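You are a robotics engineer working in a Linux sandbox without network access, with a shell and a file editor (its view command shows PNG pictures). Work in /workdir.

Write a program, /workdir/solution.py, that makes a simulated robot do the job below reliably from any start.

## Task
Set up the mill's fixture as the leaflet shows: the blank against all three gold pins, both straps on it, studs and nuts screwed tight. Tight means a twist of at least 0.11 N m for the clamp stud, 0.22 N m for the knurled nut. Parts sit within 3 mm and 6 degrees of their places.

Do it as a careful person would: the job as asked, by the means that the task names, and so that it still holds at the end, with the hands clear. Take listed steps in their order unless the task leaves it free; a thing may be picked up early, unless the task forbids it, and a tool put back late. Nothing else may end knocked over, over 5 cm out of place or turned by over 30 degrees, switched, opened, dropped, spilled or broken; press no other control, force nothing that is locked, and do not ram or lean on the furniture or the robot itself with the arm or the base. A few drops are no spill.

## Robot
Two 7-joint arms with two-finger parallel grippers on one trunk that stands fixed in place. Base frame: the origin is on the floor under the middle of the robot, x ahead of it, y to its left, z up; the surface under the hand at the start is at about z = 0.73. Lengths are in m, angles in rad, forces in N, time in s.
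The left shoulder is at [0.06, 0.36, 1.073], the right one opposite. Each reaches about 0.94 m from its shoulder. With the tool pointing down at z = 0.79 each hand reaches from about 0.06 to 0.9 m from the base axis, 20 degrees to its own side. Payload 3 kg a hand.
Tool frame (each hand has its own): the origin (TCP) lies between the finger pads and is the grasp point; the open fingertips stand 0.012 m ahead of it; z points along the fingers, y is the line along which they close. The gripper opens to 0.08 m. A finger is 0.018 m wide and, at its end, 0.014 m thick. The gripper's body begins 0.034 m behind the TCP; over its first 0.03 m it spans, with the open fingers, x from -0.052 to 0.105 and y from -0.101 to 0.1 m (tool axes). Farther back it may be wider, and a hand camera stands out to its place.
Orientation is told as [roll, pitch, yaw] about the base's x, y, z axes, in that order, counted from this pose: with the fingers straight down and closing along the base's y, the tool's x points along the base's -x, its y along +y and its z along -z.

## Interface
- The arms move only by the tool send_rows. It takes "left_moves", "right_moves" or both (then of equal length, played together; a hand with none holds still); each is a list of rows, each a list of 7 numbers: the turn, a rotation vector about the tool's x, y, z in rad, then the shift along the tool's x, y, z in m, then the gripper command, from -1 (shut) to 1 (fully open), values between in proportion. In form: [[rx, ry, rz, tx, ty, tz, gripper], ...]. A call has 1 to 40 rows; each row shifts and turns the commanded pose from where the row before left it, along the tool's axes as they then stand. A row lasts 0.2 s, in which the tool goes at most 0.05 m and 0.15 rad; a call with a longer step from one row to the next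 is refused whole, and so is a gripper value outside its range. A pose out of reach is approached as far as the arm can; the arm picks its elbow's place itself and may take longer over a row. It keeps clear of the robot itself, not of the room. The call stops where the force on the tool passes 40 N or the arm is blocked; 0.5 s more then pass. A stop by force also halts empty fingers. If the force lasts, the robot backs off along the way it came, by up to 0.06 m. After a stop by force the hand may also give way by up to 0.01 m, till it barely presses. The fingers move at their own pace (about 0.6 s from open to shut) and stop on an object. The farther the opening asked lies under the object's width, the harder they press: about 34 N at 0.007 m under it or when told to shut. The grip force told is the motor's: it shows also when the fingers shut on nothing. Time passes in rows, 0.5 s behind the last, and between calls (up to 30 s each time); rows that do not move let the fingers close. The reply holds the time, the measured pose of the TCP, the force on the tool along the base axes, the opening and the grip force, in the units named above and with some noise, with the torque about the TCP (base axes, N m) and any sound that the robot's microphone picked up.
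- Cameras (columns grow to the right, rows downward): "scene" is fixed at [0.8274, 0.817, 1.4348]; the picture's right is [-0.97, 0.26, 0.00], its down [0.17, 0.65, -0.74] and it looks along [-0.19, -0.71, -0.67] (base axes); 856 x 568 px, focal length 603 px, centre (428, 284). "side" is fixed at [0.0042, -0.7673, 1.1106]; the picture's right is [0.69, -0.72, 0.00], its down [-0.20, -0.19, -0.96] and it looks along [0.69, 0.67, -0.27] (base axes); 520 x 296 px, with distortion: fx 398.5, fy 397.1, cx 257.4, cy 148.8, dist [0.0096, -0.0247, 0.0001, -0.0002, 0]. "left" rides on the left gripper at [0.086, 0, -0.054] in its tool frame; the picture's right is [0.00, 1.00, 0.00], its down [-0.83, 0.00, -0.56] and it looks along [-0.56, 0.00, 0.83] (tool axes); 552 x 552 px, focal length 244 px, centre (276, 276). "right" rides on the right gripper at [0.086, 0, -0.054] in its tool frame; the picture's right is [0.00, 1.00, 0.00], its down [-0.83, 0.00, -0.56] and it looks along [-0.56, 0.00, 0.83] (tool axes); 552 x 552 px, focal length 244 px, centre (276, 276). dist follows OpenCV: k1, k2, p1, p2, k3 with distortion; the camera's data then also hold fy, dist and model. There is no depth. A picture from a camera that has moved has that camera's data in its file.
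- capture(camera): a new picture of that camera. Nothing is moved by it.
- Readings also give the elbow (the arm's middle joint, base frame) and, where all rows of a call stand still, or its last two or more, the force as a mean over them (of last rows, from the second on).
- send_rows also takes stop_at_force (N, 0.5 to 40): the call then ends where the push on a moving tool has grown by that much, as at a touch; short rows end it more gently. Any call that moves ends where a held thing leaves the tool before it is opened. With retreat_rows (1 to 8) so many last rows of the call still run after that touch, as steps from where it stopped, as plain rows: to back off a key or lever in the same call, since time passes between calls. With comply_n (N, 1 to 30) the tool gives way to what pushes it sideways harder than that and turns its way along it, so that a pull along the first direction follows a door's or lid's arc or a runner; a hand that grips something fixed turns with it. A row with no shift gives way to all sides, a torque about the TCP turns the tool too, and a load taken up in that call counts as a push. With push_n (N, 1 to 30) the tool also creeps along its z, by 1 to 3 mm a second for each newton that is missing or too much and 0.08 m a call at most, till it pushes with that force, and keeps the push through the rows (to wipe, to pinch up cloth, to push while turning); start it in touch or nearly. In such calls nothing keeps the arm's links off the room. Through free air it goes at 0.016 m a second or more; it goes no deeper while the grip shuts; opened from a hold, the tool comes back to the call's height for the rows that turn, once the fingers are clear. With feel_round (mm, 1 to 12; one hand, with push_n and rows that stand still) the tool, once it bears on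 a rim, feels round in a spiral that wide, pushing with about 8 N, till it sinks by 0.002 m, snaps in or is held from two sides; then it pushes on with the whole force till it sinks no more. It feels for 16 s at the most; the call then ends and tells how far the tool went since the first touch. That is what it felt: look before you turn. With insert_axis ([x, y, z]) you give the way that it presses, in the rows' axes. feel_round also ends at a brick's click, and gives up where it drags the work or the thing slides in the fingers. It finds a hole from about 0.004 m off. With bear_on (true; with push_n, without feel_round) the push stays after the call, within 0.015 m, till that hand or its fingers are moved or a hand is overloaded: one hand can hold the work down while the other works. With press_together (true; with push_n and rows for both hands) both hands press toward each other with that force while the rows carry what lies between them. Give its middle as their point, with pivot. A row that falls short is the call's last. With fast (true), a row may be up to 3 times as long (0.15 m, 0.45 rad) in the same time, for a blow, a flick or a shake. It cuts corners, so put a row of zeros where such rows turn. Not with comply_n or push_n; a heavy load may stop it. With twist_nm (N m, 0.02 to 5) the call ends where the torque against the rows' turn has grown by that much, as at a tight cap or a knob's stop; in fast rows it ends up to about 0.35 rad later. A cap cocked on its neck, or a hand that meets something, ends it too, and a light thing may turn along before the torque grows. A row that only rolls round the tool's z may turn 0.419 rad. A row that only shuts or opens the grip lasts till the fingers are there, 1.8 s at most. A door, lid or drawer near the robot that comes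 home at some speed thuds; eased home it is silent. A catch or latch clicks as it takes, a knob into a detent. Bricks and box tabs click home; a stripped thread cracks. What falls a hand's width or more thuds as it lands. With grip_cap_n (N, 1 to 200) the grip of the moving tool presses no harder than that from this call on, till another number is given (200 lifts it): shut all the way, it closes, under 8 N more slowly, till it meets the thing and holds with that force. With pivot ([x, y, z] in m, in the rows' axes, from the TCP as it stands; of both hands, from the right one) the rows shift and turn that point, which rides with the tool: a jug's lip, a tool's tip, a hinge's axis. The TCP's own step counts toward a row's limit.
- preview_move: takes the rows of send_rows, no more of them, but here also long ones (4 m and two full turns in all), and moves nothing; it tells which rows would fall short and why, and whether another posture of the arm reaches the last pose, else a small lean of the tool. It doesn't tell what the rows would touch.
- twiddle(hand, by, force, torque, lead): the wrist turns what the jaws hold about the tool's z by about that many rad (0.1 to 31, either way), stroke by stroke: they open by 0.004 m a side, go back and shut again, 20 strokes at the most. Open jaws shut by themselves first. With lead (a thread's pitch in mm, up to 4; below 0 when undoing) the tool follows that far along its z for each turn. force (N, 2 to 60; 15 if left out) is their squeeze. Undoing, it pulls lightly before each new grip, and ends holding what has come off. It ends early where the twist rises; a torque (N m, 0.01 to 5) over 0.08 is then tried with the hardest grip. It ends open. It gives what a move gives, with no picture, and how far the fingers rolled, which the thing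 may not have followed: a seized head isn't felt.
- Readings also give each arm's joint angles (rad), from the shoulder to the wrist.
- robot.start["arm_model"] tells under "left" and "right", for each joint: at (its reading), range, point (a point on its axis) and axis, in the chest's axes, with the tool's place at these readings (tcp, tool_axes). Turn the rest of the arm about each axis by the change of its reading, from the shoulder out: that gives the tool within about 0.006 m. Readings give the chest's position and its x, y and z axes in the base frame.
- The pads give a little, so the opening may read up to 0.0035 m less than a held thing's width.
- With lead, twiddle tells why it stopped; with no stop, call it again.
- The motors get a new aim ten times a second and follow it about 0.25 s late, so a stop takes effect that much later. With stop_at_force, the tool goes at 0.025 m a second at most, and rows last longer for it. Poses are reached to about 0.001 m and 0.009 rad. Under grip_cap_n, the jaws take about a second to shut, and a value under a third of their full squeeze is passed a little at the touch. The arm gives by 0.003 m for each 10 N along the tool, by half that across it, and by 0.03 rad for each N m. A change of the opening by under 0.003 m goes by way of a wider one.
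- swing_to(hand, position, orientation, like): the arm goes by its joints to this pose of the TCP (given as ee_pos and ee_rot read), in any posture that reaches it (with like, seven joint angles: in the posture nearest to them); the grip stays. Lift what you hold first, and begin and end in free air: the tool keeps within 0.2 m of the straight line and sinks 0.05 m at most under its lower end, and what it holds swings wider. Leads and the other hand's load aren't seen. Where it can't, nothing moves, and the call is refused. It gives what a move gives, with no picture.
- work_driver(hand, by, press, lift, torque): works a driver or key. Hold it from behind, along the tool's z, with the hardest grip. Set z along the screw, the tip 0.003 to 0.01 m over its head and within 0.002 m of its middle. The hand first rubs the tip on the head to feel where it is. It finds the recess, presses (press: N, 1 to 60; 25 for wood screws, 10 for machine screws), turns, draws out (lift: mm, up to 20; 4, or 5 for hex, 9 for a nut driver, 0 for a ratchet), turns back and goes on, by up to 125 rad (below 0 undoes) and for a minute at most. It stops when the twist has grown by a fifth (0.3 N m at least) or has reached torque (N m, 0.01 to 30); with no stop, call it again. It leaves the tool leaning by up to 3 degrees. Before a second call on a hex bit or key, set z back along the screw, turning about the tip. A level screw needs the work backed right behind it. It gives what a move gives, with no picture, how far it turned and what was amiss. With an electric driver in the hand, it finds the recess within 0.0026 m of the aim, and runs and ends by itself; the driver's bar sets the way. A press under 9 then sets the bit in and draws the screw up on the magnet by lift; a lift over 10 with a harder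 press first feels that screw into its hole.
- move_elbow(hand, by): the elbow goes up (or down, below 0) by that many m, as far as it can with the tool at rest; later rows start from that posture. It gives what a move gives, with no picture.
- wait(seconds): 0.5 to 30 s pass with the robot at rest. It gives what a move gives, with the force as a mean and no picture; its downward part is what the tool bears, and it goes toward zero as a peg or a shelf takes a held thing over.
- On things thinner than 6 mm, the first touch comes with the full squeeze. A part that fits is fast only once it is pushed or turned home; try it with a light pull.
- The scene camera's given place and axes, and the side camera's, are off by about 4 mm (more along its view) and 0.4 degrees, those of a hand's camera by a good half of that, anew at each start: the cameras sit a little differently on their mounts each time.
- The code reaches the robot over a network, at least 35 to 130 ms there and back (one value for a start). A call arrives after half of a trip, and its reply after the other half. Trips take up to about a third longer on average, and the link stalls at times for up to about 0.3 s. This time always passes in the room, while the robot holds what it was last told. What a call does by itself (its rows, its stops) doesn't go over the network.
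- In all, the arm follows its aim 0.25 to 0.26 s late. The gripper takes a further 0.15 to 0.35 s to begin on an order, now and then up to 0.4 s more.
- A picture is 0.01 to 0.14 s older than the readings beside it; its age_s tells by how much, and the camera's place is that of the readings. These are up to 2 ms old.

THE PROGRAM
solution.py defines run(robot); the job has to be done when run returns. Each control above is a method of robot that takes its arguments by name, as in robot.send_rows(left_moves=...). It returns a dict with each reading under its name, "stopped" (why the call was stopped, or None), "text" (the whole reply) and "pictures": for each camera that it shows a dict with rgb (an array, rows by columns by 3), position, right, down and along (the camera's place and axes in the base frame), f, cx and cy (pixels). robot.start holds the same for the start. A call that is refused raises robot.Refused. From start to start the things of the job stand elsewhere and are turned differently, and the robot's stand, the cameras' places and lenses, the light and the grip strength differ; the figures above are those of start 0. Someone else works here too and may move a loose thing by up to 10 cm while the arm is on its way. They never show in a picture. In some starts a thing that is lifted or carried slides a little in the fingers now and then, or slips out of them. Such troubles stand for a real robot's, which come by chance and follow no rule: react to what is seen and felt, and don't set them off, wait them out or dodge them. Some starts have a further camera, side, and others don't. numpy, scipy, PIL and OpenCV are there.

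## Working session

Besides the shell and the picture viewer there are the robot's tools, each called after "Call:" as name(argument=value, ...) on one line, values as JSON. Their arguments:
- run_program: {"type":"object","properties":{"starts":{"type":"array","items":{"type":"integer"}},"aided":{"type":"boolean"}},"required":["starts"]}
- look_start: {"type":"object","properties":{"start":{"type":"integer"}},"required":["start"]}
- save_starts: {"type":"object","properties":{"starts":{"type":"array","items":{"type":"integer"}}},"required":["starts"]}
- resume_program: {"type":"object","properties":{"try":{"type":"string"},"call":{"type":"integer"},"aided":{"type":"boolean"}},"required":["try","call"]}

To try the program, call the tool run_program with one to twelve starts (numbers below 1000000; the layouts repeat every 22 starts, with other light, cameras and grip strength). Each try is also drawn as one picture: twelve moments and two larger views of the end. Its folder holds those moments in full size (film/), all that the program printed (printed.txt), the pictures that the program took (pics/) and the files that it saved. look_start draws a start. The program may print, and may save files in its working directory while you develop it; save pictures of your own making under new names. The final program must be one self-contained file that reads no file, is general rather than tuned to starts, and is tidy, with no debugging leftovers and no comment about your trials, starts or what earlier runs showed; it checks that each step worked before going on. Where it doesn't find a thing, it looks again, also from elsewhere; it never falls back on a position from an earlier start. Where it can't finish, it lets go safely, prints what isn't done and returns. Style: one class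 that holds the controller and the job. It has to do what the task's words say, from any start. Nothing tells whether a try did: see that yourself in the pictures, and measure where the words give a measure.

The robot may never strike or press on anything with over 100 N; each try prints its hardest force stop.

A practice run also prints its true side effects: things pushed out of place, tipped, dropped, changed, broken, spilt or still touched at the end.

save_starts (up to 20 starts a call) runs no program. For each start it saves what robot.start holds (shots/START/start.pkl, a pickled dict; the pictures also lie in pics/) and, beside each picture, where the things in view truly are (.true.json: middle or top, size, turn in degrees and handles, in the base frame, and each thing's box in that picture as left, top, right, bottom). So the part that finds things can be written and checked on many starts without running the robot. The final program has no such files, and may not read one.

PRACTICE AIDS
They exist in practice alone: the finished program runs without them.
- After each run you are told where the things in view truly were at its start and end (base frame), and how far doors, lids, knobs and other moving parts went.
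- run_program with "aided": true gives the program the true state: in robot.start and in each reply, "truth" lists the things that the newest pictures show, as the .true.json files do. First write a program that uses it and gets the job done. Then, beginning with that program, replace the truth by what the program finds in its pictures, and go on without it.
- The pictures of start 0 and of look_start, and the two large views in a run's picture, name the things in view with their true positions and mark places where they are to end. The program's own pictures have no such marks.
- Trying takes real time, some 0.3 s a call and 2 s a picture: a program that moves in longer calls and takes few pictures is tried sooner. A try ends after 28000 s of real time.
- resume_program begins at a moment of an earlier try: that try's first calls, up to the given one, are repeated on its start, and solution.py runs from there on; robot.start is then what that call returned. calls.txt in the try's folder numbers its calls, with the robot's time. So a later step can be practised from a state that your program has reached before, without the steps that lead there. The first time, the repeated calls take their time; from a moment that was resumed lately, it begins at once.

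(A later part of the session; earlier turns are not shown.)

```bash
cd /workdir && cat src/c_cal.py src/d_see.py
```

```text
class FixtureJob:
    def __init__(self, robot):
        self.robot, self.state = robot, robot.start
        self.shoulder = {hand: np.add(robot.start["arm_model"][hand]["point"][0], robot.start["chest position"])
                         for hand in HANDS}
        self.aim = {hand: self.tool(hand) for hand in HANDS}
        self.doubt = {hand: np.ones(2) for hand in HANDS}
        self.opening = dict.fromkeys(HANDS, 80)
        self.mount = {hand: np.eye(4) for hand in HANDS}
        self.plate, self.gains = {}, {}
        self.table, self.fixture, self.active, self.carrying = TABLE_GUESS, None, None, None
        self.bench, self.covered, self.clutter = None, None, np.zeros(GRID, np.float32)
        self.parts = [Record(name=name, shape=shape, pose=None, score=0, goal=None, inspected=False, misses=0)
                      for name, shape in KINDS.items() for _ in range(shape.count)]

    # Cameras

    def make_view(self, hand, picture, width):
        view = Record(hand=hand, rgb=np.ascontiguousarray(picture["rgb"]), f=picture["f"], width=width,
                      centre=np.array([picture["cx"], picture["cy"]]) - 0.5,
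                      told=frame(picture["position"],
                                 np.c_[picture["right"], picture["down"], picture["along"]]))
        self.aim_view(view)
        self.mask_hand(view)
        return view

    def aim_view(self, view):
        pose = view.told @ self.mount[view.hand]
        view.place, view.axes = pose[:3, 3], pose[:3, :3]

    def mask_hand(self, view):
        """Marks the pixels that show the gripper itself."""
        tool = view.told @ np.linalg.inv(CAMERA_MOUNT)
        view.cover = np.zeros(view.rgb.shape[:2], np.uint8)
        for bounds in hand_boxes(view.width / MM)[:8]:
            paint(view.cover, project(view, carry(tool, box(0, *bounds).points))[0], 255)
        view.cover = cv2.dilate(view.cover, np.ones((7, 7), np.uint8))

    @staticmethod
    def gold_rings(view, level):
        """The pixels of the three gold rings, in the order of PINS, or None."""
        rgb = cv2.GaussianBlur(view.rgb, (0, 0), 0.6).astype(np.float32) + 10
        yellow = np.clip(128 + 100 * np.log(rgb[..., 1] / rgb[..., 2]), 0, 255).astype(np.uint8)
        stands_out = (yellow.astype(int) - cv2.medianBlur(yellow, 41) > 18) & (view.cover == 0)
        rings = []
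        for contour in cv2.findContours(stands_out.astype(np.uint8), cv2.RETR_EXTERNAL,
                                        cv2.CHAIN_APPROX_NONE)[0]:
            if 20 < len(contour) < 200:
                rim = on_level(view, contour[:, 0].astype(float), level)
                middle = (rim.max(0) + rim.min(0)) / 2
                radii = np.linalg.norm(rim - middle, axis=1)
                if 7.5 * MM < radii.mean() < 11.5 * MM and radii.std() < 1.2 * MM:
                    rings.append(middle)
        model = np.array(PINS) @ [MM, MM * 1j]
        model -= model.mean()
        for trio in itertools.permutations(rings[:12], 3):
            seen = np.array(trio) @ [1, 1j, 0]
            seen -= seen.mean()
            likeness = np.vdot(model, seen) / np.vdot(model, model)
            if abs(abs(likeness) - 1) < 0.12 and np.abs(model * likeness - seen).max() < 2.5 * MM:
                return np.array(trio), np.angle(likeness)
        return None

    def calibrate(self, hand, views):
        """Fits the camera's mount and the plate's pose to the plate's marks; tells the misfit."""
        found = [(view, rings) for view in views if (rings := self.gold_rings(view, self.table + PLATE_HEIGHT))]
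        if len(found) < 3:
            return np.inf
        pins = np.c_[PINS, np.zeros(3)] * MM
        axes = turn(z=found[-1][1][1])
        plate = frame(found[-1][1][0].mean(0) - axes @ pins.mean(0), axes)
        seen_rings = [(view, project(view, rings[0])[0]) for view, rings in found]
        stiffness = np.diag(np.repeat([0.1, 0.1, 0.005, 0.008], 3) ** -2.0)
        for reach in (0, 0, 0, 2.5, 2, 1.5, 1.5):
            rows = []
            for view, pixels in seen_rings if reach == 0 else [(view, None) for view in views]:
                if reach == 0:
                    points, normals = carry(plate, pins).repeat(2, 0), np.tile(np.eye(2), (3, 1))
                    gaps, weights = (pixels - project(view, points[::2])[0]).ravel(), np.full(6, 4.0)
                else:
                    points, normals, _, _ = outline(view, PLATE, plate, 2)
                    at, depth = project(view, points)
                    gaps, weights = find_edges(view, points, normals, reach)
                    weights *= (sample(view.cover, at[None], outside=255)[0] == 0) * (depth < 0.3)
                slope = slopes(view, points, normals)
                rows.append(np.c_[slope, np.cross(points - plate[:3, 3], slope), -slope @ view.axes,
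                                  -np.cross(points - view.place, slope) @ view.axes, gaps, weights])
            rows, mount = np.vstack(rows), self.mount[hand]
            pull = np.r_[np.zeros(6), -mount[:3, 3], -rotvec(mount[:3, :3])]
            step = robust_step(rows[:, :12], rows[:, 12], rows[:, 13], stiffness, pull, 0.5 if reach else 3)
            plate = frame(plate[:3, 3] + step[:3], turn(*step[3:6]) @ plate[:3, :3])
            self.mount[hand] = mount @ frame(step[6:9], turn(*step[9:]))
            for view in views:
                self.aim_view(view)
        self.plate[hand] = frame(plate[:3, 3], turn(z=rotvec(plate[:3, :3])[2]))
        return np.median(np.abs(rows[rows[:, 13] > 0.5, 12]))

    def balance(self, hand, views):
        """Learns the camera's colour cast from the plate and its exposure from the wood."""
        spots = carry(self.plate[hand], np.mgrid[-65:66:10, -140:141:10, 0:1].reshape(3, -1).T * MM)
        greys = []
        for view in views:
            pixels = project(view, spots)[0][None]
            greys.append(sample(view.rgb, pixels)[sample(view.cover, pixels, outside=255) == 0])
        greys = np.vstack(greys) + 1.0
        greys = greys[greys.max(1) < 245]
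        cast = np.median(greys / greys[:, 1:2], axis=0)
        rgb = np.vstack([view.rgb[::6, ::6][view.cover[::6, ::6] == 0] for view in views]) / cast + 3
        yellow = np.log(rgb[:, 1] / rgb[:, 2])
        self.gains[hand] = 140 / np.median(rgb[(yellow > 0.3) & (yellow < 0.42), 1]) / cast

    def label(self, view):
        """Sorts the pixels by colour, and notes the height of what is known to hide the table."""
        rgb = cv2.GaussianBlur(view.rgb.astype(np.float32), (0, 0), 0.7)
        r, g, b = cv2.split(rgb * self.gains[view.hand].astype(np.float32) + 3)
        red, yellow = np.log(r / g), np.log(g / b)
        plain = (np.abs(red) < 0.14) & (yellow > -0.12) & (yellow < 0.22)
        glare = view.rgb[..., 1] > 235
        tests = {WOOD: (yellow > 0.27) & (yellow < 0.5) & (red < 0.32) & (g > 40),
                 GREY: (plain & (g > 58)) | glare,
                 BLACK: (plain & (g < 115)) | ((g < 50) & (red < 0.45) & (red > -0.1)),
                 GOLD: ((yellow > 0.52) & (red < 0.55) & (g > 48)) | (glare & (yellow > 0.03)),
                 BLUE: red + yellow < -0.2,
                 RED: red - 0.3 * yellow > 0.45}
        view.labels = sum(test * np.uint8(colour) for colour, test in tests.items())
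        view.field = edge_field(view.rgb)
        for body in FIXTURE:
            self.hide(view, self.plate[view.hand], body)

    def hide(self, view, pose, body):
        for face in (carry(pose, body.foot), carry(pose, body.top)):
            pixels, depth = project(view, face)
            if depth.min() > 0.02:
                layer = np.zeros_like(view.cover)
                paint(layer, pixels, int(max(face[:, 2].min() - self.table, 0) / MM))
                np.maximum(view.cover, layer, out=view.cover)

    def in_sight(self, view, points, pixels):
        return sample(view.cover, pixels, outside=255) <= np.clip((points[..., 2] - self.table) / MM + 3, 3, 250)

    def best_views(self, views, pose, shape, count):
        """The nearest views that show the part."""
        spots = pose[:3, 3] + colour_spots(shape, pose[:3, :3])
        ranked = []
        for view in views:
            pixels, depth = project(view, spots[None])
            share = self.in_sight(view, spots[None], pixels).mean()
            if share > 0.4 and depth.min() > 0.04:
                ranked.append((np.linalg.norm(spots[0] - view.place) / share, len(ranked), view))
        return [view for _, _, view in sorted(ranked)[:count]]

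    def edge_match(self, views, shape, pose, shifts=np.zeros((1, 3))):
        """How well the part's outline lies on edges in the pictures, for each shift of its pose."""
        total = seen = 0
        for view in views:
            points, normals, _, weights = outline(view, shape, pose, 3 if len(shifts) == 1 else 5)
            points = points + shifts[:, None]
            pixels = project(view, points)[0]
            weights = weights * self.in_sight(view, points, pixels) / weights.sum()
            doubled = np.c_[normals[:, 0] ** 2 - normals[:, 1] ** 2, 2 * normals.prod(1)] / 127
            total = total + (np.einsum("ijk,jk->ij", sample(view.field, pixels), doubled) * weights).sum(1)
            seen = seen + weights.sum(1)
        return total / np.maximum(seen, 0.3)

    def match(self, views, shape, pose):
        """How well a part in this pose explains the pictures, from 0 to about 0.8."""
        spots = (pose[:3, 3] + colour_spots(shape, pose[:3, :3]))[None]
        hits = seen = 0
        for view in views:
            pixels = project(view, spots)[0]
            shown = self.in_sight(view, spots, pixels)
            hits += (shown & (sample(view.labels, pixels) & shape.colour > 0)).sum()
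            seen += shown.sum()
        return self.edge_match(views, shape, pose)[0] * min(1.25 * hits / seen, 1) if seen else 0.0

    def fit(self, views, shape, pose, spread, reaches=(5, 3, 2, 1.5), axes=UPRIGHT):
        """Moves a pose onto the edges; spread tells how far it may be off, along and about the axes."""
        basis = np.kron(np.eye(2), axes)
        stiffness, pull = basis @ np.diag(np.asarray(spread, float) ** -2) @ basis.T, np.zeros(6)
        for reach in reaches:
            middle, rows = carry(pose, shape.middle), []
            for view in views:
                points, normals, colours, weights = outline(view, shape, pose)
                gaps, sure = find_edges(view, points, normals, reach, colours)
                weights = weights * sure * self.in_sight(view, points[None], project(view, points[None])[0])[0]
                slope = slopes(view, points, normals)
                rows.append(np.c_[slope, np.cross(points - middle, slope), gaps, weights * 8 / len(points)])
            rows = np.vstack(rows)
            step = robust_step(rows[:, :6], rows[:, 6], rows[:, 7], stiffness, pull, max(0.8, reach / 4))
            turned = turn(*step[3:]) @ pose[:3, :3]
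            pose, pull = frame(middle + step[:3] - turned @ shape.middle, turned), pull - step
        return pose

    def track(self, views, shape, pose, axes=UPRIGHT, sink=1e-5):
        """Fits a part that may have slid along two of the axes and turned about the third."""
        turns = shape.folds or abs(pose[:3, 2] @ axes[:, 2]) < 0.9
        steps = int(np.ptp(shape.points, axis=0).max() / (8 * MM)) + 2
        shifts, starts = np.mgrid[-13:14, -13:14, 0:1].reshape(3, -1).T * MM @ axes.T, []
        for angle in np.linspace(-0.3, 0.3, 2 * steps + 1) if turns else [0]:
            turned = swung(pose, carry(pose, shape.middle), angle * axes[:, 2])
            scores = self.edge_match(views, shape, turned, shifts)
            starts.append((scores.max(), shifted(turned, shifts[scores.argmax()])))
        spread = (0.002, 0.002, sink, 1e-4, 1e-4, 0.05 if turns else 1e-4)
        near = self.fit(views, shape, pose, spread, (7, 4, 2, 1.5), axes)
        far = self.fit(views, shape, max(starts, key=lambda start: start[0])[1], spread, (3, 2, 1.5), axes)
        return far if self.edge_match(views, shape, far) > self.edge_match(views, shape, near) + 0.2 else near

    def fit_resting(self, views, shape, pose, levels):
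        """Fits a part that lies level or leans on something; tells the match and the pose."""
        free = self.fit(views, shape, pose, (0.01, 0.01, 0.006, 0.4, 0.4, 0.4), (5, 3, 2))
        free = self.fit(views, shape, free, (0.01, 0.01, 0.006, 0.4, 0.4, 0.4), (2, 1.5))
        level = settled(shape, free)
        clear_lean = level is None
        level = self.fit(views, shape, pose if clear_lean else level, (0.01, 0.01, 0.003, 1e-4, 1e-4, 0.4),
                         (5, 3, 2) if clear_lean else (1.5,))
        fits = [(self.match(views, shape, level), level)]
        if clear_lean:
            fits.append((self.match(views, shape, free) - 0.02, free))
        score, pose = max(fits, key=lambda fit: fit[0])
        points = carry(pose, shape.points)
        foot = points[points[:, 2] < points[:, 2].min() + MM].mean(0)
        gaps = [z - points[:, 2].min() for z, cells in levels if sample(cells, self.cells(foot, AREA)[None, None])[0, 0]]
        gap = min(gaps, key=abs, default=np.inf)
        if abs(gap) < 4 * MM:
            pose = self.fit(views, shape, shifted(pose, gap * UP), (0.003, 0.003, 1e-5, 1e-4, 1e-4, 0.1), (2,))
        return score, pose

    def level_image(self, view, image, z, area, outside=0):
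        """A picture as it falls on the level z, over an area's cells (rows along x)."""
        corner = np.array([area[0], area[2], z]) - view.place
        lens = np.array([[view.f, 0, view.centre[0]], [0, view.f, view.centre[1]], [0, 0, 1]])
        warp = lens @ view.axes.T @ np.c_[[0, CELL, 0], [CELL, 0, 0], corner]
        size = (round((area[3] - area[2]) / CELL), round((area[1] - area[0]) / CELL))
        return cv2.warpPerspective(image, warp, size, flags=cv2.INTER_NEAREST | cv2.WARP_INVERSE_MAP,
                                   borderValue=outside)

    def colour_shares(self, views, z, area):
        """For each colour and cell, the percentage of near views that see the colour at height z."""
        x, y = np.arange(area[0], area[1] - CELL / 2, CELL), np.arange(area[2], area[3] - CELL / 2, CELL)
        seen = np.zeros((len(x), len(y)), np.uint8)
        hits = {colour: seen.copy() for colour in (WOOD, GREY, BLACK, GOLD, BLUE, RED)}
        for view in views:
            dx, dy = (x - view.place[0]).astype(np.float32)[:, None], (y - view.place[1]).astype(np.float32)
            shown = self.level_image(view, view.cover, z, area, 255) <= min((z - self.table) / MM + 3, 250)
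            shown &= dx ** 2 + dy ** 2 < (1.45 * (view.place[2] - z)) ** 2
            shown &= (dx * np.float32(view.axes[0, 2]) + dy * np.float32(view.axes[1, 2])
                      > (view.place[2] - z) * view.axes[2, 2])
            labels = self.level_image(view, view.labels, z, area) * shown
            seen += shown
            for colour, count in hits.items():
                count += (labels & colour) > 0
        return {colour: cv2.divide(count, seen, scale=100) for colour, count in hits.items()}, seen

    def cells(self, points, area):
        """The (column, row) of points in an area's grid."""
        return (points[..., 1::-1] - [area[2], area[0]]) / CELL

    def footprints(self, margin):
        """The cells under the fixture and the known parts, widened by a margin."""
        cells = np.zeros(GRID, np.uint8)
        for pose, body in self.bodies():
            paint(cells, self.cells(carry(pose, body.points), AREA), 1)
        return cv2.dilate(cells, disc(margin / CELL))

    def bodies(self, without=None):
        return [(self.fixture, body) for body in FIXTURE if self.fixture is not None] + [
            (part.pose, body) for part in self.parts if part.pose is not None and part is not without
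            for body in part.shape.pieces]

    def map_table(self, views):
        """Notes the table's extent, and the cells on it that no picture shows as bare wood."""
        shares, seen = self.colour_shares(views, self.table, AREA)
        wood = cv2.morphologyEx((shares[WOOD] > 40).astype(np.uint8), cv2.MORPH_OPEN, disc(3))
        _, patches, sizes, _ = cv2.connectedComponentsWithStats(wood)
        self.bench = np.zeros(GRID, np.uint8)
        paint(self.bench, np.argwhere(patches == 1 + sizes[1:, 4].argmax())[:, ::-1], 1)
        self.covered = (shares[WOOD] < 15).astype(np.uint8)

    def map_clutter(self, views):
        """Bounds the height of each large unknown thing by where wood can be seen behind it."""
        unknown = cv2.morphologyEx(self.covered & self.bench, cv2.MORPH_CLOSE, disc(2))
        unknown = cv2.morphologyEx(unknown & (1 - self.footprints(0.012)), cv2.MORPH_OPEN, disc(2))
        _, things, sizes, _ = cv2.connectedComponentsWithStats(unknown)
        unknown &= sizes[things, 4] * CELL ** 2 > 0.0012
        self.clutter = np.zeros(GRID, np.float32)
        for z in self.table + np.arange(0.02, 0.27, 0.02):
            self.clutter[unknown > 0] = z
            unknown &= cv2.morphologyEx((self.colour_shares(views, z, AREA)[0][WOOD] == 0).astype(np.uint8),
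                                        cv2.MORPH_CLOSE, disc(3))
        grey = self.colour_shares(views, self.table, AREA)[0][GREY]
        for thing in np.flatnonzero(sizes[1:, 4] * CELL ** 2 > 0.01) + 1:
            if grey[things == thing].mean() > 60:
                self.map_leaflet(things == thing)

    def map_leaflet(self, cells):
        """The leaflet is a card that leans back by 30 degrees from its lower edge."""
        columns = np.flatnonzero(cells.any(0))
        edge = np.c_[cells.argmax(0)[columns], columns].astype(np.float32)
        inner = edge[len(edge) // 4:-len(edge) // 4]
        along, start = cv2.fitLine(inner, cv2.DIST_L1, 0, 0.01, 0.01).reshape(2, 2)
        back = along[::-1] * [1, -1] * np.sign(along[1])
        ends = (edge[np.abs((edge - start) @ back) < 4] - start) @ along
        if len(ends) > len(edge) / 2:
            grid = np.indices(GRID).transpose(1, 2, 0) - start
            card = (grid @ back > -1) & (grid @ along > ends.min() - 3) & (grid @ along < ends.max() + 3)
            self.clutter[cells] = 0
            self.clutter[card] = self.table + np.minimum(0.02 + 1.8 * CELL * (grid @ back)[card], 0.28)

    def supports(self, name, rest, thorough):
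        """The heights at which a part may rest, each with the cells where that holds."""
        table = self.bench.copy()
        if "tray" in name:
            return [(self.table, table)]
        bulky = cv2.morphologyEx((self.covered | 1 - self.bench) & (1 - self.footprints(0.01)),
                                 cv2.MORPH_OPEN, disc(0.05 / CELL))
        table &= 1 - bulky
        levels = [(self.table, table)]
        tops = [("base", self.fixture, FIXTURE[0]), ("plate", self.fixture, FIXTURE[2])]
        tops += [(part.name, part.pose, part.shape.pieces[0]) for part in self.parts
                 if part.name in ("wide tray", "narrow tray", "blank", "strap") and part.pose is not None]
        for what, pose, body in tops:
            face, cells = carry(pose, body.top), np.zeros(GRID, np.uint8)
            paint(cells, self.cells(face, AREA), 1)
            if what != "plate":
                table &= 1 - cv2.erode(cells, disc(1))
            usual = "tray" in what and name not in ("blank", "strap") and (
                rest is UPRIGHT or KINDS[name].colour != GREY)
            steps = [0] if thorough or usual else []
            holed = what == "wide tray" or what == "plate" and thorough
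            if holed and rest is UPRIGHT and name in ("stud", "pin", "button", "post", "ball"):
                steps.append(-10 if name == "stud" else -12)
            if what == "narrow tray" and name == "washer":
                steps.append(8)
            levels += [(face[0, 2] + step * MM, cells) for step in steps]
        return levels

    def candidates(self, name, views, area, rest, shares, levels):
        """Rough poses of a part that lies in the given way, as (edge match, pose), best first."""
        shape, found, near = KINDS[name], [], {}
        (j0, i0), (j1, i1) = np.round(self.cells(np.reshape(area, (2, 2)).T, AREA)).astype(int)
        turned = shape.points @ rest.T
        if "tray" in name:
            yaws = [rotvec(self.fixture[:3, :3])[2]]
        elif not shape.folds and abs(rest[2, 2]) > 0.99:
            yaws = [0.0]
        else:
            span = np.pi if shape.folds == 2 and (abs(rest[2, 2]) > 0.5 or name == "blank") else 2 * np.pi
            yaws = np.arange(0, span, min(0.35, 0.011 / np.ptp(turned, axis=0)[:2].max()))
        for z, cells in levels:
            offset = -(rest @ shape.middle) * [1, 1, 0] + UP * (z - turned[:, 2].min())
            spots = offset + colour_spots(shape, rest)
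            maps = [shares(round(spot[2] / 0.004))[shape.colour] for spot in spots]
            nearby = cv2.dilate(maps[0], np.ones((2 * int(np.hypot(*spots[0, :2]) / CELL) + 3,) * 2, np.uint8))
            rows, columns = np.nonzero(cells[i0:i1, j0:j1] & (nearby[48:-48, 48:-48] > 30))
            starts = (rows + 48) * nearby.shape[1] + columns + 48
            for yaw in yaws:
                axes = turn(z=yaw)
                steps = np.round(spots @ axes.T / CELL).astype(int) @ [nearby.shape[1], 1, 0]
                share = np.mean([image.take(starts + step) for image, step in zip(maps, steps)], axis=0)
                i, j, share = rows[share > 60], columns[share > 60], share[share > 60]
                places = axes @ offset + np.c_[area[0] + i * CELL, area[2] + j * CELL, 0 * i]
                tiles = i // 24 * 1000 + j // 24
                for tile in np.unique(tiles):
                    group = np.flatnonzero(tiles == tile)
                    pose = frame(places[group].mean(0), axes @ rest)
                    if not near.get(tile):
                        near[tile] = self.best_views(views, pose, shape, 3)
                    if near[tile]:
                        scores = self.edge_match(near[tile], shape, pose, places[group] - pose[:3, 3])
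                        scores *= np.minimum(share[group] / 80, 1)
                        for _ in range(2):
                            best = places[group[scores.argmax()]]
                            found.append((scores.max(), frame(best, axes @ rest)))
                            scores[np.linalg.norm(places[group] - best, axis=1) < 0.012] = 0
        return sorted((hit for hit in found if hit[0] > 0.15), key=lambda hit: -hit[0])

    @staticmethod
    def overlap(shape, pose, other_shape, other_pose):
        """Whether either part's middle lies inside the other."""
        def inside(point, shape, pose):
            local = (point - pose[:3, 3]) @ pose[:3, :3]
            return (np.abs(local - shape.middle) < np.maximum(np.ptp(shape.points, axis=0) / 2, 0.01)).all()
        return (inside(carry(pose, shape.middle), other_shape, other_pose)
                or inside(carry(other_pose, other_shape.middle), shape, pose))

    def search(self, missing, views, area=AREA, thorough=False):
        """Looks for the missing parts in the pictures and notes the pose of each one found."""
        cache = {}

        def shares(step):
            if step not in cache:
                colours = self.colour_shares(views, step * 0.004, area)[0]
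                cache[step] = {colour: np.pad(share, 48) for colour, share in colours.items() if colour != WOOD}
            return cache[step]

        def taken(shape, pose):
            return any(part.pose is not None and "tray" not in part.name
                       and self.overlap(shape, pose, part.shape, part.pose) for part in self.parts)

        for name, shape in KINDS.items():
            wanted, hits = [part for part in missing if part.name == name], []
            if not wanted:
                continue
            for rest in shape.rests:
                tried, levels = [], self.supports(name, rest, thorough)
                for _, pose in self.candidates(name, views, area, rest, shares, levels):
                    again = [other for other in tried if self.overlap(shape, pose, shape, other)]
                    if len(again) >= 3 or taken(shape, pose):
                        continue
                    tried.append(pose)
                    near = self.best_views(views, pose, shape, 4)
                    if near:
                        hits.append(self.fit_resting(near, shape, pose, levels))
                    if len(tried) >= 3 * len(wanted) + 3:
                        break
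                hits.sort(key=lambda hit: -hit[0])
                chosen = []
                for score, pose in hits:
                    if score > LIKELY and not taken(shape, pose) and not any(
                            self.overlap(shape, pose, shape, other) for _, other in chosen):
                        chosen.append((score, pose))
                if len(chosen) >= len(wanted) and chosen[len(wanted) - 1][0] > SURE:
                    break
            log("search", name, [round(float(s), 2) for s, _ in chosen])  #D
            for part, (score, pose) in zip(wanted, chosen):
                part.pose, part.score = pose, score
                if "tray" in name:
                    for view in views:
                        self.hide(view, pose, shape.pieces[0])
```

```bash
cd /workdir && cat src/e_plan.py src/f_arm.py; cat dev/dbg.py
```

```text
    def posture(self, hand, tools):
        """How the arm stands, elbow up, at each tool pose; the risk is infinite where it cannot."""
        x, z = tools[:, :3, 0], tools[:, :3, 2]
        flange = tools[:, :3, 3] - 0.207 * z - self.shoulder[hand]
        forearm = unit(flange) - 0.4 * UP
        for _ in range(4):
            outward = unit(forearm - z * (forearm * z).sum(1, keepdims=True))
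            wrist = flange - 0.088 * outward
            span = np.linalg.norm(wrist, axis=1, keepdims=True)
            dip = 0.212 + np.arccos(np.minimum((span ** 2 + 0.0476) / (0.7856 * span), 1))
            across = unit(np.cross(UP, wrist))
            forearm = (wrist * np.cos(dip) + np.cross(across, wrist) * np.sin(dip)) / span
        span, bend = span[:, 0], (np.cross(forearm, z) * across).sum(1)
        roll = SIDE[hand] * np.arctan2((np.cross(outward, x) * z).sum(1), -(outward * x).sum(1))
        roll = (roll - MID_ROLL + np.pi) % (2 * np.pi) - np.pi
        risk = 40 * np.maximum(span - 0.695, 0) + np.maximum(0.5 - bend, 0) + 0.2 * (roll / ROLL_SPAN) ** 6
        risk[(span > 0.713) | (span < 0.25) | (bend < 0.2) | (np.abs(roll) > ROLL_SPAN)
             | (SIDE[hand] * tools[:, 1, 3] < -0.27)] = np.inf
        return Record(risk=risk, wrist=wrist + self.shoulder[hand], forearm=forearm, roll=roll + MID_ROLL)

    def height_maps(self, without=None):
        """The height of everything but one part on a fine grid, a layer for each of the MARGINS."""
        heights = cv2.resize(np.maximum(self.clutter, np.float32(self.table)), None, fx=2, fy=2)
        bodies = [carry(pose, body.points) for pose, body in self.bodies(without)]
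        for points in sorted(bodies, key=lambda points: points[:, 2].max()):
            paint(heights, 2 * self.cells(points, AREA), points[:, 2].max())
        return cv2.merge([cv2.dilate(heights, disc(2 * beside / CELL)) + above for beside, above, _ in MARGINS])

    def intrusion(self, maps, poses, points):
        """How deep points that ride on each pose reach into each layer of the height maps."""
        to_grid = np.array([[0, 2, 0, -2 * AREA[2]], [2, 0, 0, -2 * AREA[0]], [0, 0, CELL, 0]]) / CELL
        rows, points = (to_grid @ poses).astype(np.float32), np.c_[points, np.ones(len(points))].astype(np.float32)
        depths = np.empty((len(poses), len(MARGINS)))
        for first in range(0, len(poses), 200):
            column, row, z = rows[first:first + 200].transpose(1, 0, 2) @ points.T
            layers = cv2.split(cv2.remap(maps, column, row, cv2.INTER_NEAREST, borderMode=cv2.BORDER_REPLICATE))
            depths[first:first + 200] = np.transpose([(layer - z).max(1) for layer in layers])
        return depths

    def arm_intrusion(self, maps, hand, tools):
        """The same for the undersides of the wrist and the forearm."""
        stance, joints = self.posture(hand, tools), np.tile(np.eye(4), (3, len(tools), 1, 1))
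        joints[..., :3, 3] = stance.wrist - np.reshape([0, 0.09, 0.18], (3, 1, 1)) * stance.forearm
        return self.intrusion(maps, joints.reshape(-1, 4, 4), BOWL).reshape(3, len(tools), -1).max(0)

    def rate(self, station, grasps, maps):
        """For each hand and grasp: the least risk of holding a part at a station, and in which of its poses."""
        tools = station.poses @ np.array([grasp.pose for grasp in grasps])[:, None]
        tools[..., 2, 3] += station.drop
        usable = np.array([grasp.tilt <= station.tilt and grasp.offset <= station.offset for grasp in grasps])[:, None]
        usable = usable & (tools[..., 2, 2] < -0.45) & (np.abs(tools[..., 2, 1]) < 0.45)
        risks, tools = np.full((2, *usable.shape), np.inf), tools[usable]
        widths = np.array([grasp.width + 2 * station.gap for grasp in grasps])[np.nonzero(usable)[0]]
        reach = np.array([self.posture(hand, tools).risk for hand in HANDS])
        depths = np.full((2, len(tools), len(MARGINS)), np.inf)
        for width in set(widths):
            able = (widths == width) & (reach.min(0) < np.inf)
            depths[:, able] = np.max([self.intrusion(maps, frame(station.shift * part) @ tools[able], hand_points(width))
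                                      for part in ((0, 0.5, 1) if station.shift.any() else (0,))], axis=0)
        for index, hand in enumerate(HANDS):
            able = (reach[index] < np.inf) & (depths[index, :, 0] <= 0)
            if able.any():
                depths[index, able] = np.maximum(depths[index, able], self.arm_intrusion(maps, hand, tools[able]))
        risks[:, usable] = (reach + 0.5 * (1 + tools[:, 2, 2]) + 3 * np.abs(tools[:, 2, 1]) + station.risk
                            + np.where(depths > 0, [margin[2] for margin in MARGINS], 0).sum(2))
        return risks.min(2), risks.argmin(2)

    def way_out(self, part, maps):
        """The shortest level shift that frees a part from what overhangs it."""
        points = carry(part.pose, part.shape.points)
        rim = self.rim(points)
        if self.intrusion(maps, frame(UP * (points[:, 2].max() + 4 * MM))[None], rim)[0, 0] < 0:
            return np.zeros(3)
        shifts = np.vstack([circle(length, 0) for length in range(3, 100, 3)])
        poses = np.array([frame(shift + UP * (points[:, 2].min() + 5 * MM)) for shift in shifts])
        free = self.intrusion(maps, poses, rim)[:, 1] < 0
        return shifts[free.argmax()] * free.any()

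    @staticmethod
    def rim(points):
        """Points along the edge of the shadow that a thing casts straight down on z = 0."""
        corners = points[cv2.convexHull(points[:, :2].astype(np.float32), returnPoints=False)[:, 0]]
        return np.linspace(corners, np.roll(corners, 1, axis=0), 16).reshape(-1, 3) * [1, 1, 0]

    def free_spots(self, part):
        """Places on the table, within reach of both hands if possible, each with its risk."""
        bare = np.zeros(GRID, np.uint8)
        for pose, body in self.bodies(part):
            paint(bare, self.cells(carry(pose, body.points), AREA), 1)
        bare = self.bench & (1 - bare) & (self.clutter == 0)
        room = np.minimum(cv2.distanceTransform(bare, cv2.DIST_L2, 5) * CELL, 0.08)
        places = np.dstack([*np.indices(GRID) * CELL, np.zeros(GRID)]) + [AREA[0], AREA[2], self.table]
        reach = np.max([np.linalg.norm((places - shoulder)[..., :2], axis=2) for shoulder in self.shoulder.values()], 0)
        risk = np.where(room > 0.025, 8 * (0.08 - room) + 3 * np.maximum(reach - 0.72, 0), np.inf)
        spots = []
        while len(spots) < 6 and risk.min() < np.inf:
            cell = np.unravel_index(risk.argmin(), GRID)
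            spots.append((places[cell], risk[cell]))
            risk[np.linalg.norm(places - places[cell], axis=2) < 0.08] = np.inf
        return spots

    def stopovers(self, part, rests, maps):
        """Stations at which a part can be set down to be gripped anew."""
        shape, stations = part.shape, []
        for (place, risk), rest in itertools.product(self.free_spots(part), rests):
            points = (shape.points - shape.middle) @ rest.T
            resting = frame(-(rest @ shape.middle) - UP * points[:, 2].min(), rest)
            round_and_upright = rest is UPRIGHT and not shape.folds
            turns = spun(frame(place), 1 if round_and_upright else 12)
            clear = self.intrusion(maps, turns, self.rim(points) + 0.01 * UP)[:, 3] < 0
            stations += [station(spun(pose @ resting, SPINS if round_and_upright else shape.folds or 2), risk=risk)
                         for pose in turns[clear]]
        return stations

    def goal(self, name, place, yaw, depth):
        pose = self.fixture @ frame(np.multiply(place, MM), turn(z=yaw))
        return station(spun(pose, KINDS[name].folds or SPINS), final=True, depth=depth * MM, gap=LEAVING_GAP,
                       **LIMITS.get(name, {}))

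    def plan(self, part, goals):
        """The first move of the surest way that takes a part to one of the goals, or None."""
        maps, move = self.height_maps(part), None
        source = station(spun(part.pose, part.shape.folds or SPINS),
                         shift=np.zeros(3) if part.goal else self.way_out(part, maps))
        for limit, rests, good in ((0.45, [], 0.9), (np.inf, [], 2.2), (np.inf, [UPRIGHT], 5.5),
                                   (np.inf, [LYING, SIDEWAYS[0]][:1 + (part.name == "block")], np.inf)):
            grasps = [grasp for grasp in grasps_of(part.name) if grasp.risk < limit]
            if rests and rests[0] is UPRIGHT and part.name == "stud":
                added = [station(spun(self.fixture @ frame(np.array([*hole, -10]) * MM), SPINS), depth=10 * MM)
                         for hole in BUTTONS]
            elif rests:
                added = self.stopovers(part, rests, maps)
            else:
                stations, ratings, added = [], [], [source, *goals]
            stations, ratings = stations + added, ratings + [self.rate(new, grasps, maps) for new in added]
            tables = np.array([risks for risks, _ in ratings])
            onward = np.array([0 if 0 < index <= len(goals) else np.inf for index in range(len(stations))])
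            for _ in range(4):
                leaving = tables + onward[:, None, None]
                leaving[0] = np.inf
                totals = tables + leaving.min(0) + [grasp.risk for grasp in grasps]
                onward = np.minimum(onward, totals.min((1, 2)) + DETOUR)
            if totals[0].min() < np.inf:
                hand, grasp = np.unravel_index(totals[0].argmin(), totals[0].shape)
                goal = leaving[:, hand, grasp].argmin()
                move = Record(part=part, hand=HANDS[hand], grasp=grasps[grasp], risk=totals[0].min(), shift=source.shift,
                              source=source.poses[ratings[0][1][hand, grasp]], goal=stations[goal],
                              target=stations[goal].poses[ratings[goal][1][hand, grasp]])
                if move.risk < good:
                    break
        return move

    def plan_drag(self, part):
        """A move that drags a part to where it has more room, or None."""
        maps, points, pinches = self.height_maps(part), carry(part.pose, part.shape.points), pinches_of(part)
        floor = (np.abs(maps[..., 0] - points[:, 2].min()) < 5 * MM) & cv2.resize(self.bench, None, fx=2, fy=2)
        room = cv2.distanceTransform(floor, cv2.DIST_L2, 5).clip(0, 25) * CELL / 2
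        moves = []
        for shift in np.vstack([circle(length, 0, corners=16) for length in (25, 45)]):
            path = sample(room, 2 * self.cells(self.rim(points) + np.linspace(0, shift, 8)[:, None], AREA))
            blocked = (path == 0).sum(1)
            if blocked[-1] == 0 and blocked.max() == blocked[0]:
                risks = self.rate(station(part.pose[None], shift=shift), pinches, maps)[0]
                risks += [pinch.risk for pinch in pinches]
                hand, pinch = np.unravel_index(risks.argmin(), risks.shape)
                reach = min(np.linalg.norm(points[0] + shift - shoulder) for shoulder in self.shoulder.values())
                moves.append(Record(part=part, hand=HANDS[hand], grasp=pinches[pinch], source=part.pose, shift=shift,
                                    risk=risks.min() - 100 * path[-1].min() + 20 * max(reach - 0.75, 0)))
        return min((move for move in moves if move.risk < np.inf), key=lambda move: move.risk, default=None)

    # Moving

    def tool(self, hand):
        axes = Rotation.from_euler("xyz", self.state[f"{hand}_ee_rot"]).as_matrix() @ DOWN_POSE
        return frame(self.state[f"{hand}_ee_pos"], axes)

    def width(self, hand):
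        return self.state[f"{hand}_width"] / MM

    def note(self, hand, reply, aimed=None):
        """Keeps track of the commanded pose, round which the measured one scatters."""
        self.state, doubt = reply, self.doubt[hand]
        if aimed is None or reply["stopped"]:
            self.aim[hand], doubt[:] = self.tool(hand), (20, 2)
            return
        error = np.linalg.solve(aimed, self.tool(hand))
        way = np.linalg.norm((aimed - self.aim[hand])[:3, 3])
        doubt += 0.02 + np.array([doubt[1] * (8 * way) ** 2 + 20 * (np.linalg.norm(error[:3, 3]) > 3 * MM), 0])
        trust = doubt / (doubt + 1) * (way > MM)
        doubt *= 1 - trust
        self.aim[hand] = aimed @ frame(trust[0] * error[:3, 3], turn(*trust[1] * rotvec(error[:3, :3])))

    def send(self, hand, poses, openings=None, **options):
        """Takes the tool through poses, a row for each; tells why it stopped early, if it did."""
        openings = np.broadcast_to(self.opening[hand] if openings is None else openings, len(poses)).clip(0, 80)
        for first in range(0, len(poses), 40):
            chain = [self.aim[hand], *poses[first:first + 40]]
            steps = [np.linalg.solve(*pair) for pair in zip(chain, chain[1:])]
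            rows = [[*rotvec(step[:3, :3]), *step[:3, 3], opening / 40 - 1]
                    for step, opening in zip(steps, openings[first:])]
            reply = self.robot.send_rows(**{f"{hand}_moves": np.round(rows, 6).tolist()}, **options)
            self.note(hand, reply, None if "push_n" in options else chain[-1])
            if reply["stopped"]:
                break
        self.opening[hand] = float(openings[-1])
        return self.state["stopped"]

    def grip(self, hand, opening, **options):
        self.send(hand, [self.aim[hand]], opening, **options)

    def line(self, hand, start, goal, step=0.04):
        """Poses that lead straight from one to another, with the wrist turning the way that it can."""
        ends = []
        for pose, roll in zip((start, goal), self.posture(hand, np.array([start, goal])).roll):
            lean = unit(np.cross(pose[:3, 2], UP)) * np.arccos(np.clip(-pose[2, 2], -1, 1))
            yaw = rotvec(turn(*-lean) @ pose[:3, :3] @ DOWN_POSE)[2]
            rough = np.arctan2(*(pose[:3, 3] - self.shoulder[hand])[1::-1]) + SIDE[hand] * roll
            ends.append(np.r_[pose[:3, 3], lean[:2], rough + (yaw - rough + np.pi) % (2 * np.pi) - np.pi])
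        change = np.abs(ends[1] - ends[0])
        count = int(max(np.linalg.norm(change[:3]) / step, (np.hypot(*change[3:5]) + change[5]) / 0.135)) + 1
        return [frame(at[:3], turn(*at[3:5]) @ turn(z=at[5]) @ DOWN_POSE) for at in np.linspace(*ends, count + 1)[1:]]

    def straight(self, hand, goal, step=0.02, **options):
        return self.send(hand, self.line(hand, self.aim[hand], goal, step), **options)

    def rise(self, hand, height, **options):
        return self.straight(hand, shifted(self.aim[hand], height * UP), **options)

    def headroom(self, hand, tools, load=None):
        """How far each tool pose has to rise for the hand and its load to pass well over everything."""
        maps = self.height_maps(load)
        points = hand_points(max(self.opening[hand], round(self.width(hand), -1)))
        if load:
            points = np.vstack([points, carry(load.held, load.shape.points)])
        depths = np.maximum(self.intrusion(maps, tools, points), self.arm_intrusion(maps, hand, tools))
        return np.maximum(depths[:, -1], self.table + 0.07 - (tools[:, 2, :3] @ points.T).min(1) - tools[:, 2, 3]) + 0.015

    def travel(self, hand, goal, opening=None, load=None):
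        """Rises, crosses over everything on the way and comes down to the goal; the other hand makes room."""
        if self.active not in (hand, None):
            self.park(self.active)
        self.active = hand
        if opening is not None:
            self.opening[hand] = opening
        start = self.aim[hand]
        way = np.array([start, *self.line(hand, start, goal, 0.02)])
        level = (way[:, 2, 3] + self.headroom(hand, way, load)).max()
        over = [shifted(pose, UP * max(level - pose[2, 3], 0)) for pose in (start, goal)]
        poses = (self.line(hand, start, over[0], 0.03) + [over[0]] + self.line(hand, *over) + [over[1]]
                 + self.line(hand, over[1], goal, 0.02) + [goal])
        stopped = self.send(hand, poses)
        log("  travel", hand, goal[:3, 3] * 1000, "level %.3f" % level, len(poses), "err", (self.tool(hand) - goal)[:3, 3] * 1000, rotvec(self.tool(hand)[:3, :3] @ goal[:3, :3].T) * 100, np.array(self.state[hand + "_joint angles"]))  #D
        return not stopped and np.abs(self.tool(hand) - goal).max() < 0.03

    def park(self, hand):
        self.active = None
        self.travel(hand, frame((0.40, 0.50 * SIDE[hand], self.table + 0.32), DOWN_POSE))
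        self.active = None

    # Looking

    def look(self, hand):
        view = self.make_view(hand, self.robot.capture(camera=hand)["pictures"][hand], self.width(hand) * MM)
        if hand in self.gains:
            self.label(view)
            for part in self.parts:
                if "tray" in part.name and part.pose is not None:
                    self.hide(view, part.pose, part.shape.pieces[0])
        return view

    def viewpoint(self, hand, point, lean, yaw, distance):
        """A tool pose from which the hand's camera sees a point; lean and yaw count from the arm's line."""
        toward = unit((point - self.shoulder[hand]) * [1, 1, 0])
        axes = turn(z=np.arctan2(toward[1], toward[0])) @ turn(y=-lean) @ turn(z=yaw) @ DOWN_POSE
        sight = unit(CAMERA_MOUNT[:3, 2] - 0.15 * CAMERA_MOUNT[:3, 1])
        tool = frame(point - axes @ (distance * sight + CAMERA_MOUNT[:3, 3]), axes)
        tools = np.array([shifted(tool, -back * toward) for back in np.arange(0, 0.4, 0.01)])
        tools[:, 2, 3] += np.maximum(self.headroom(hand, tools), 0)
        return tools[(self.posture(hand, tools).risk < 0.5).argmax()]

    def sweep(self, hand, yaw=0.0):
        """Pictures of the hand's half of the table."""
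        views = []
        for x, pitch, y in [(0.55, 0.2, y) for y in (0.1, 0.32, 0.54)] + [(0.745, 0, y) for y in (0.54, 0.32, 0.1)]:
            axes = turn(z=yaw * SIDE[hand]) @ turn(y=pitch) @ DOWN_POSE
            self.travel(hand, frame((x, y * SIDE[hand], self.table + 0.25), axes), 80)
            views.append(self.look(hand))
        return views

    def get_bearings(self):
        """Finds the fixture, calibrates both hand cameras on it, and maps the table."""
        self.park("right")
        views = {hand: self.sweep(hand) for hand in HANDS}
        rings = [found for hand in HANDS for view in views[hand]
                 if (found := self.gold_rings(view, self.table + PLATE_HEIGHT))]
        if not rings:
            raise RuntimeError("the fixture was not found")
        middle = np.median([found[0].mean(0) for found in rings], axis=0) - np.r_[np.mean(PINS, axis=0), 0] * MM
        for hand in reversed(HANDS):
            for lean, yaw in ((0, 0), (0.3, 0), (0, 1.3), (0.3, 1.3), (0.3, -1.3), (0, -1.3)):
                tool = self.viewpoint(hand, middle, lean, yaw, 0.21)
                self.travel(hand, shifted(tool, UP * max(middle[2] + 0.09 - tool[2, 3], 0)))
                views[hand].append(self.look(hand))
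            misfit = self.calibrate(hand, views[hand])
            log("calibrated", hand, misfit, self.plate[hand][:3, 3] * 1000, self.mount[hand][:3, 3] * 1000)  #D
            if misfit > 0.7:
                raise RuntimeError(f"the {hand} camera could not be calibrated on the fixture")
        left, right = self.plate.values()
        self.fixture = frame((left[:3, 3] + right[:3, 3]) / 2, left[:3, :3])
        self.table = self.fixture[2, 3] - PLATE_HEIGHT
        for hand in HANDS:
            self.balance(hand, views[hand])
            for view in views[hand]:
                self.label(view)
        views = views["left"] + views["right"]
        self.map_table(views)
        self.search(self.parts, views)
        self.map_clutter(views)
import numpy as np, cv2, os, time, pickle
_S={'f':None,'job':None,'n':0}
np.set_printoptions(suppress=True,precision=2,linewidth=200)
def log(*a):
    j=_S['job']
    if j is None: return
    if _S['f'] is None: _S['f']=open('log.txt','w',buffering=1); _S['t0']=time.time()
    print('%4d %6.1f %5.0f %4.0f'%(_S['n'],j.state['clock'],time.time()-_S['t0'],time.process_time()),*[('%.2f'%x if isinstance(x,(float,np.floating)) else x) for x in a],file=_S['f'])
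class Counted:
    def __init__(s,r): s.r=r; s.start=r.start; s.Refused=r.Refused
    def __getattr__(s,k):
        f=getattr(s.r,k)
        def g(**kw):
            _S['n']+=1; r=f(**kw)
            if r.get('stopped') or 'ound' in r.get('text','') and k!='capture':
                log('   ..',k,{a:b for a,b in kw.items() if 'moves' not in a},'|',' '.join(l for l in r['text'].split('\n') if not l.startswith(('left_','right_','chest','clock','left joints','right joints')))[:500])
            return r
        return g
def attach(j):
    _S['job']=j; j.robot=Counted(j.robot)
def keep(name,**k):
    pickle.dump(k,open('%04d_%s.pkl'%(_S['n'],name),'wb'))
def keep_view(name,v,**k):
    cv2.imwrite('%04d_%s.png'%(_S['n'],name),v.rgb[:,:,::-1])
    keep(name,view={a:b for a,b in vars(v).items() if a not in('rgb','cover','labels','field')},**k)
FIELDS=('aim','doubt','opening','mount','plate','gains','table','fixture','active','bench','covered','clutter')
def checkpoint(j,name='cp'):
    import zlib
    d={k:getattr(j,k) for k in FIELDS}; d['parts']=[{k:v for k,v in vars(p).items() if k!='shape'} for p in j.parts]
    open('%04d_%s.z'%(_S['n'],name),'wb').write(zlib.compress(pickle.dumps(d)))
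def restore(j,fn):
    import zlib
    d=pickle.loads(zlib.decompress(open(fn,'rb').read()))
    for p,q in zip(j.parts,d.pop('parts')): vars(p).update({'misses':0}|q)
    vars(j).update(d); _S['n']=int(os.path.basename(fn)[:4])
def describe(p):
    if p.pose is None: return [None]
    return [(p.pose[:3,:3]@p.shape.middle+p.pose[:3,3])*1000,'tilt %.0f'%np.degrees(np.arccos(np.clip(p.pose[2,2],-1,1)))]
def brief(j,h,tag=''):
    s=j.state; log(tag,'pos',np.array(s[h+'_ee_pos'])*1000,'q7 %.2f'%s[h+'_joint angles'][6],'F',s[h+'_ft_force'],'T',s[h+'_wrist_torque'],'w %.1f'%(s[h+'_width']*1000),'grip',s[h+'_finger_force'],s['stopped'])
def resumed(j):
    import zlib
    if j.state['clock']>1:
        def far(fn):
            d=pickle.loads(zlib.decompress(open(fn,'rb').read()))
            return sum(np.abs(d['aim'][h]-j.tool(h)).sum() for h in ('left','right'))
        fn=min(open('/workdir/dev/resume.txt').read().split(),key=far)
        restore(j,fn); j.get_bearings=lambda:None; log('resumed',fn)
```

```bash
cd /workdir && grep -n -A22 "def inspect" tmp/src_016/g_act.py; ls runs | tail -8; cat runs/018_start9/printed.txt; head -20 runs/018_start9/calls.txt
```

```text
4:    def inspect(self, part, point, radius, distance):
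5-        """Looks for a part round a point, from three sides."""
6-        reach = {hand: np.linalg.norm(point - self.shoulder[hand]) - 0.1 * (hand == self.active) for hand in HANDS}
7-        hand, views = min(reach, key=reach.get), []
8-        for yaw in (1.3, 0, -1.3):
9-            self.travel(hand, self.viewpoint(hand, point, 0, yaw, distance), 80)
10-            views.append(self.look(hand))
11-            keep_view("inspect_" + part.name, views[-1])  #D
12-        corners = np.round(self.cells(point + [[-radius], [radius]], AREA)[:, ::-1]).clip(0, GRID)
13-        part.pose, part.score = None, 0
14-        self.search([part], views, (corners * CELL + [AREA[0], AREA[2]]).T.ravel(), thorough=True)
15-        log("inspect", part.name, point * 1000, radius, "->", part.score, *describe(part))  #D
16-
17-    def find(self, part, point):
18-        """Finds a part and its exact pose: near a point, else round about, else anywhere on the table."""
19-        for attempt in range(4):
20-            if point is not None:
21-                self.inspect(part, point, 0.035, 0.17)
22-                if part.score > CLEAR - 0.04 * attempt:
23-                    part.inspected = True
24-                    return
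25-            if attempt == 0 and point is not None:
26-                self.inspect(part, point, 0.16, 0.28)
013_start9
014_start9
015_start9
016_start1
016_start18
016_start9
017_start18
018_start9
Not finished: a blank cannot be found. Still loose: blank, strap, strap, nut, nut, washer, washer.
1 3.6 s send_rows
2 6.2 s send_rows
3 6.2 s capture
4 9.1 s send_rows
5 9.1 s capture
6 11.9 s send_rows
7 12.0 s capture
8 14.6 s send_rows
9 14.6 s capture
10 17.4 s send_rows
11 17.5 s capture
12 20.3 s send_rows
13 20.4 s capture
14 24.8 s send_rows
15 28.5 s send_rows
16 28.6 s capture
17 31.4 s send_rows
18 31.4 s capture
19 34.2 s send_rows
20 34.3 s capture
```

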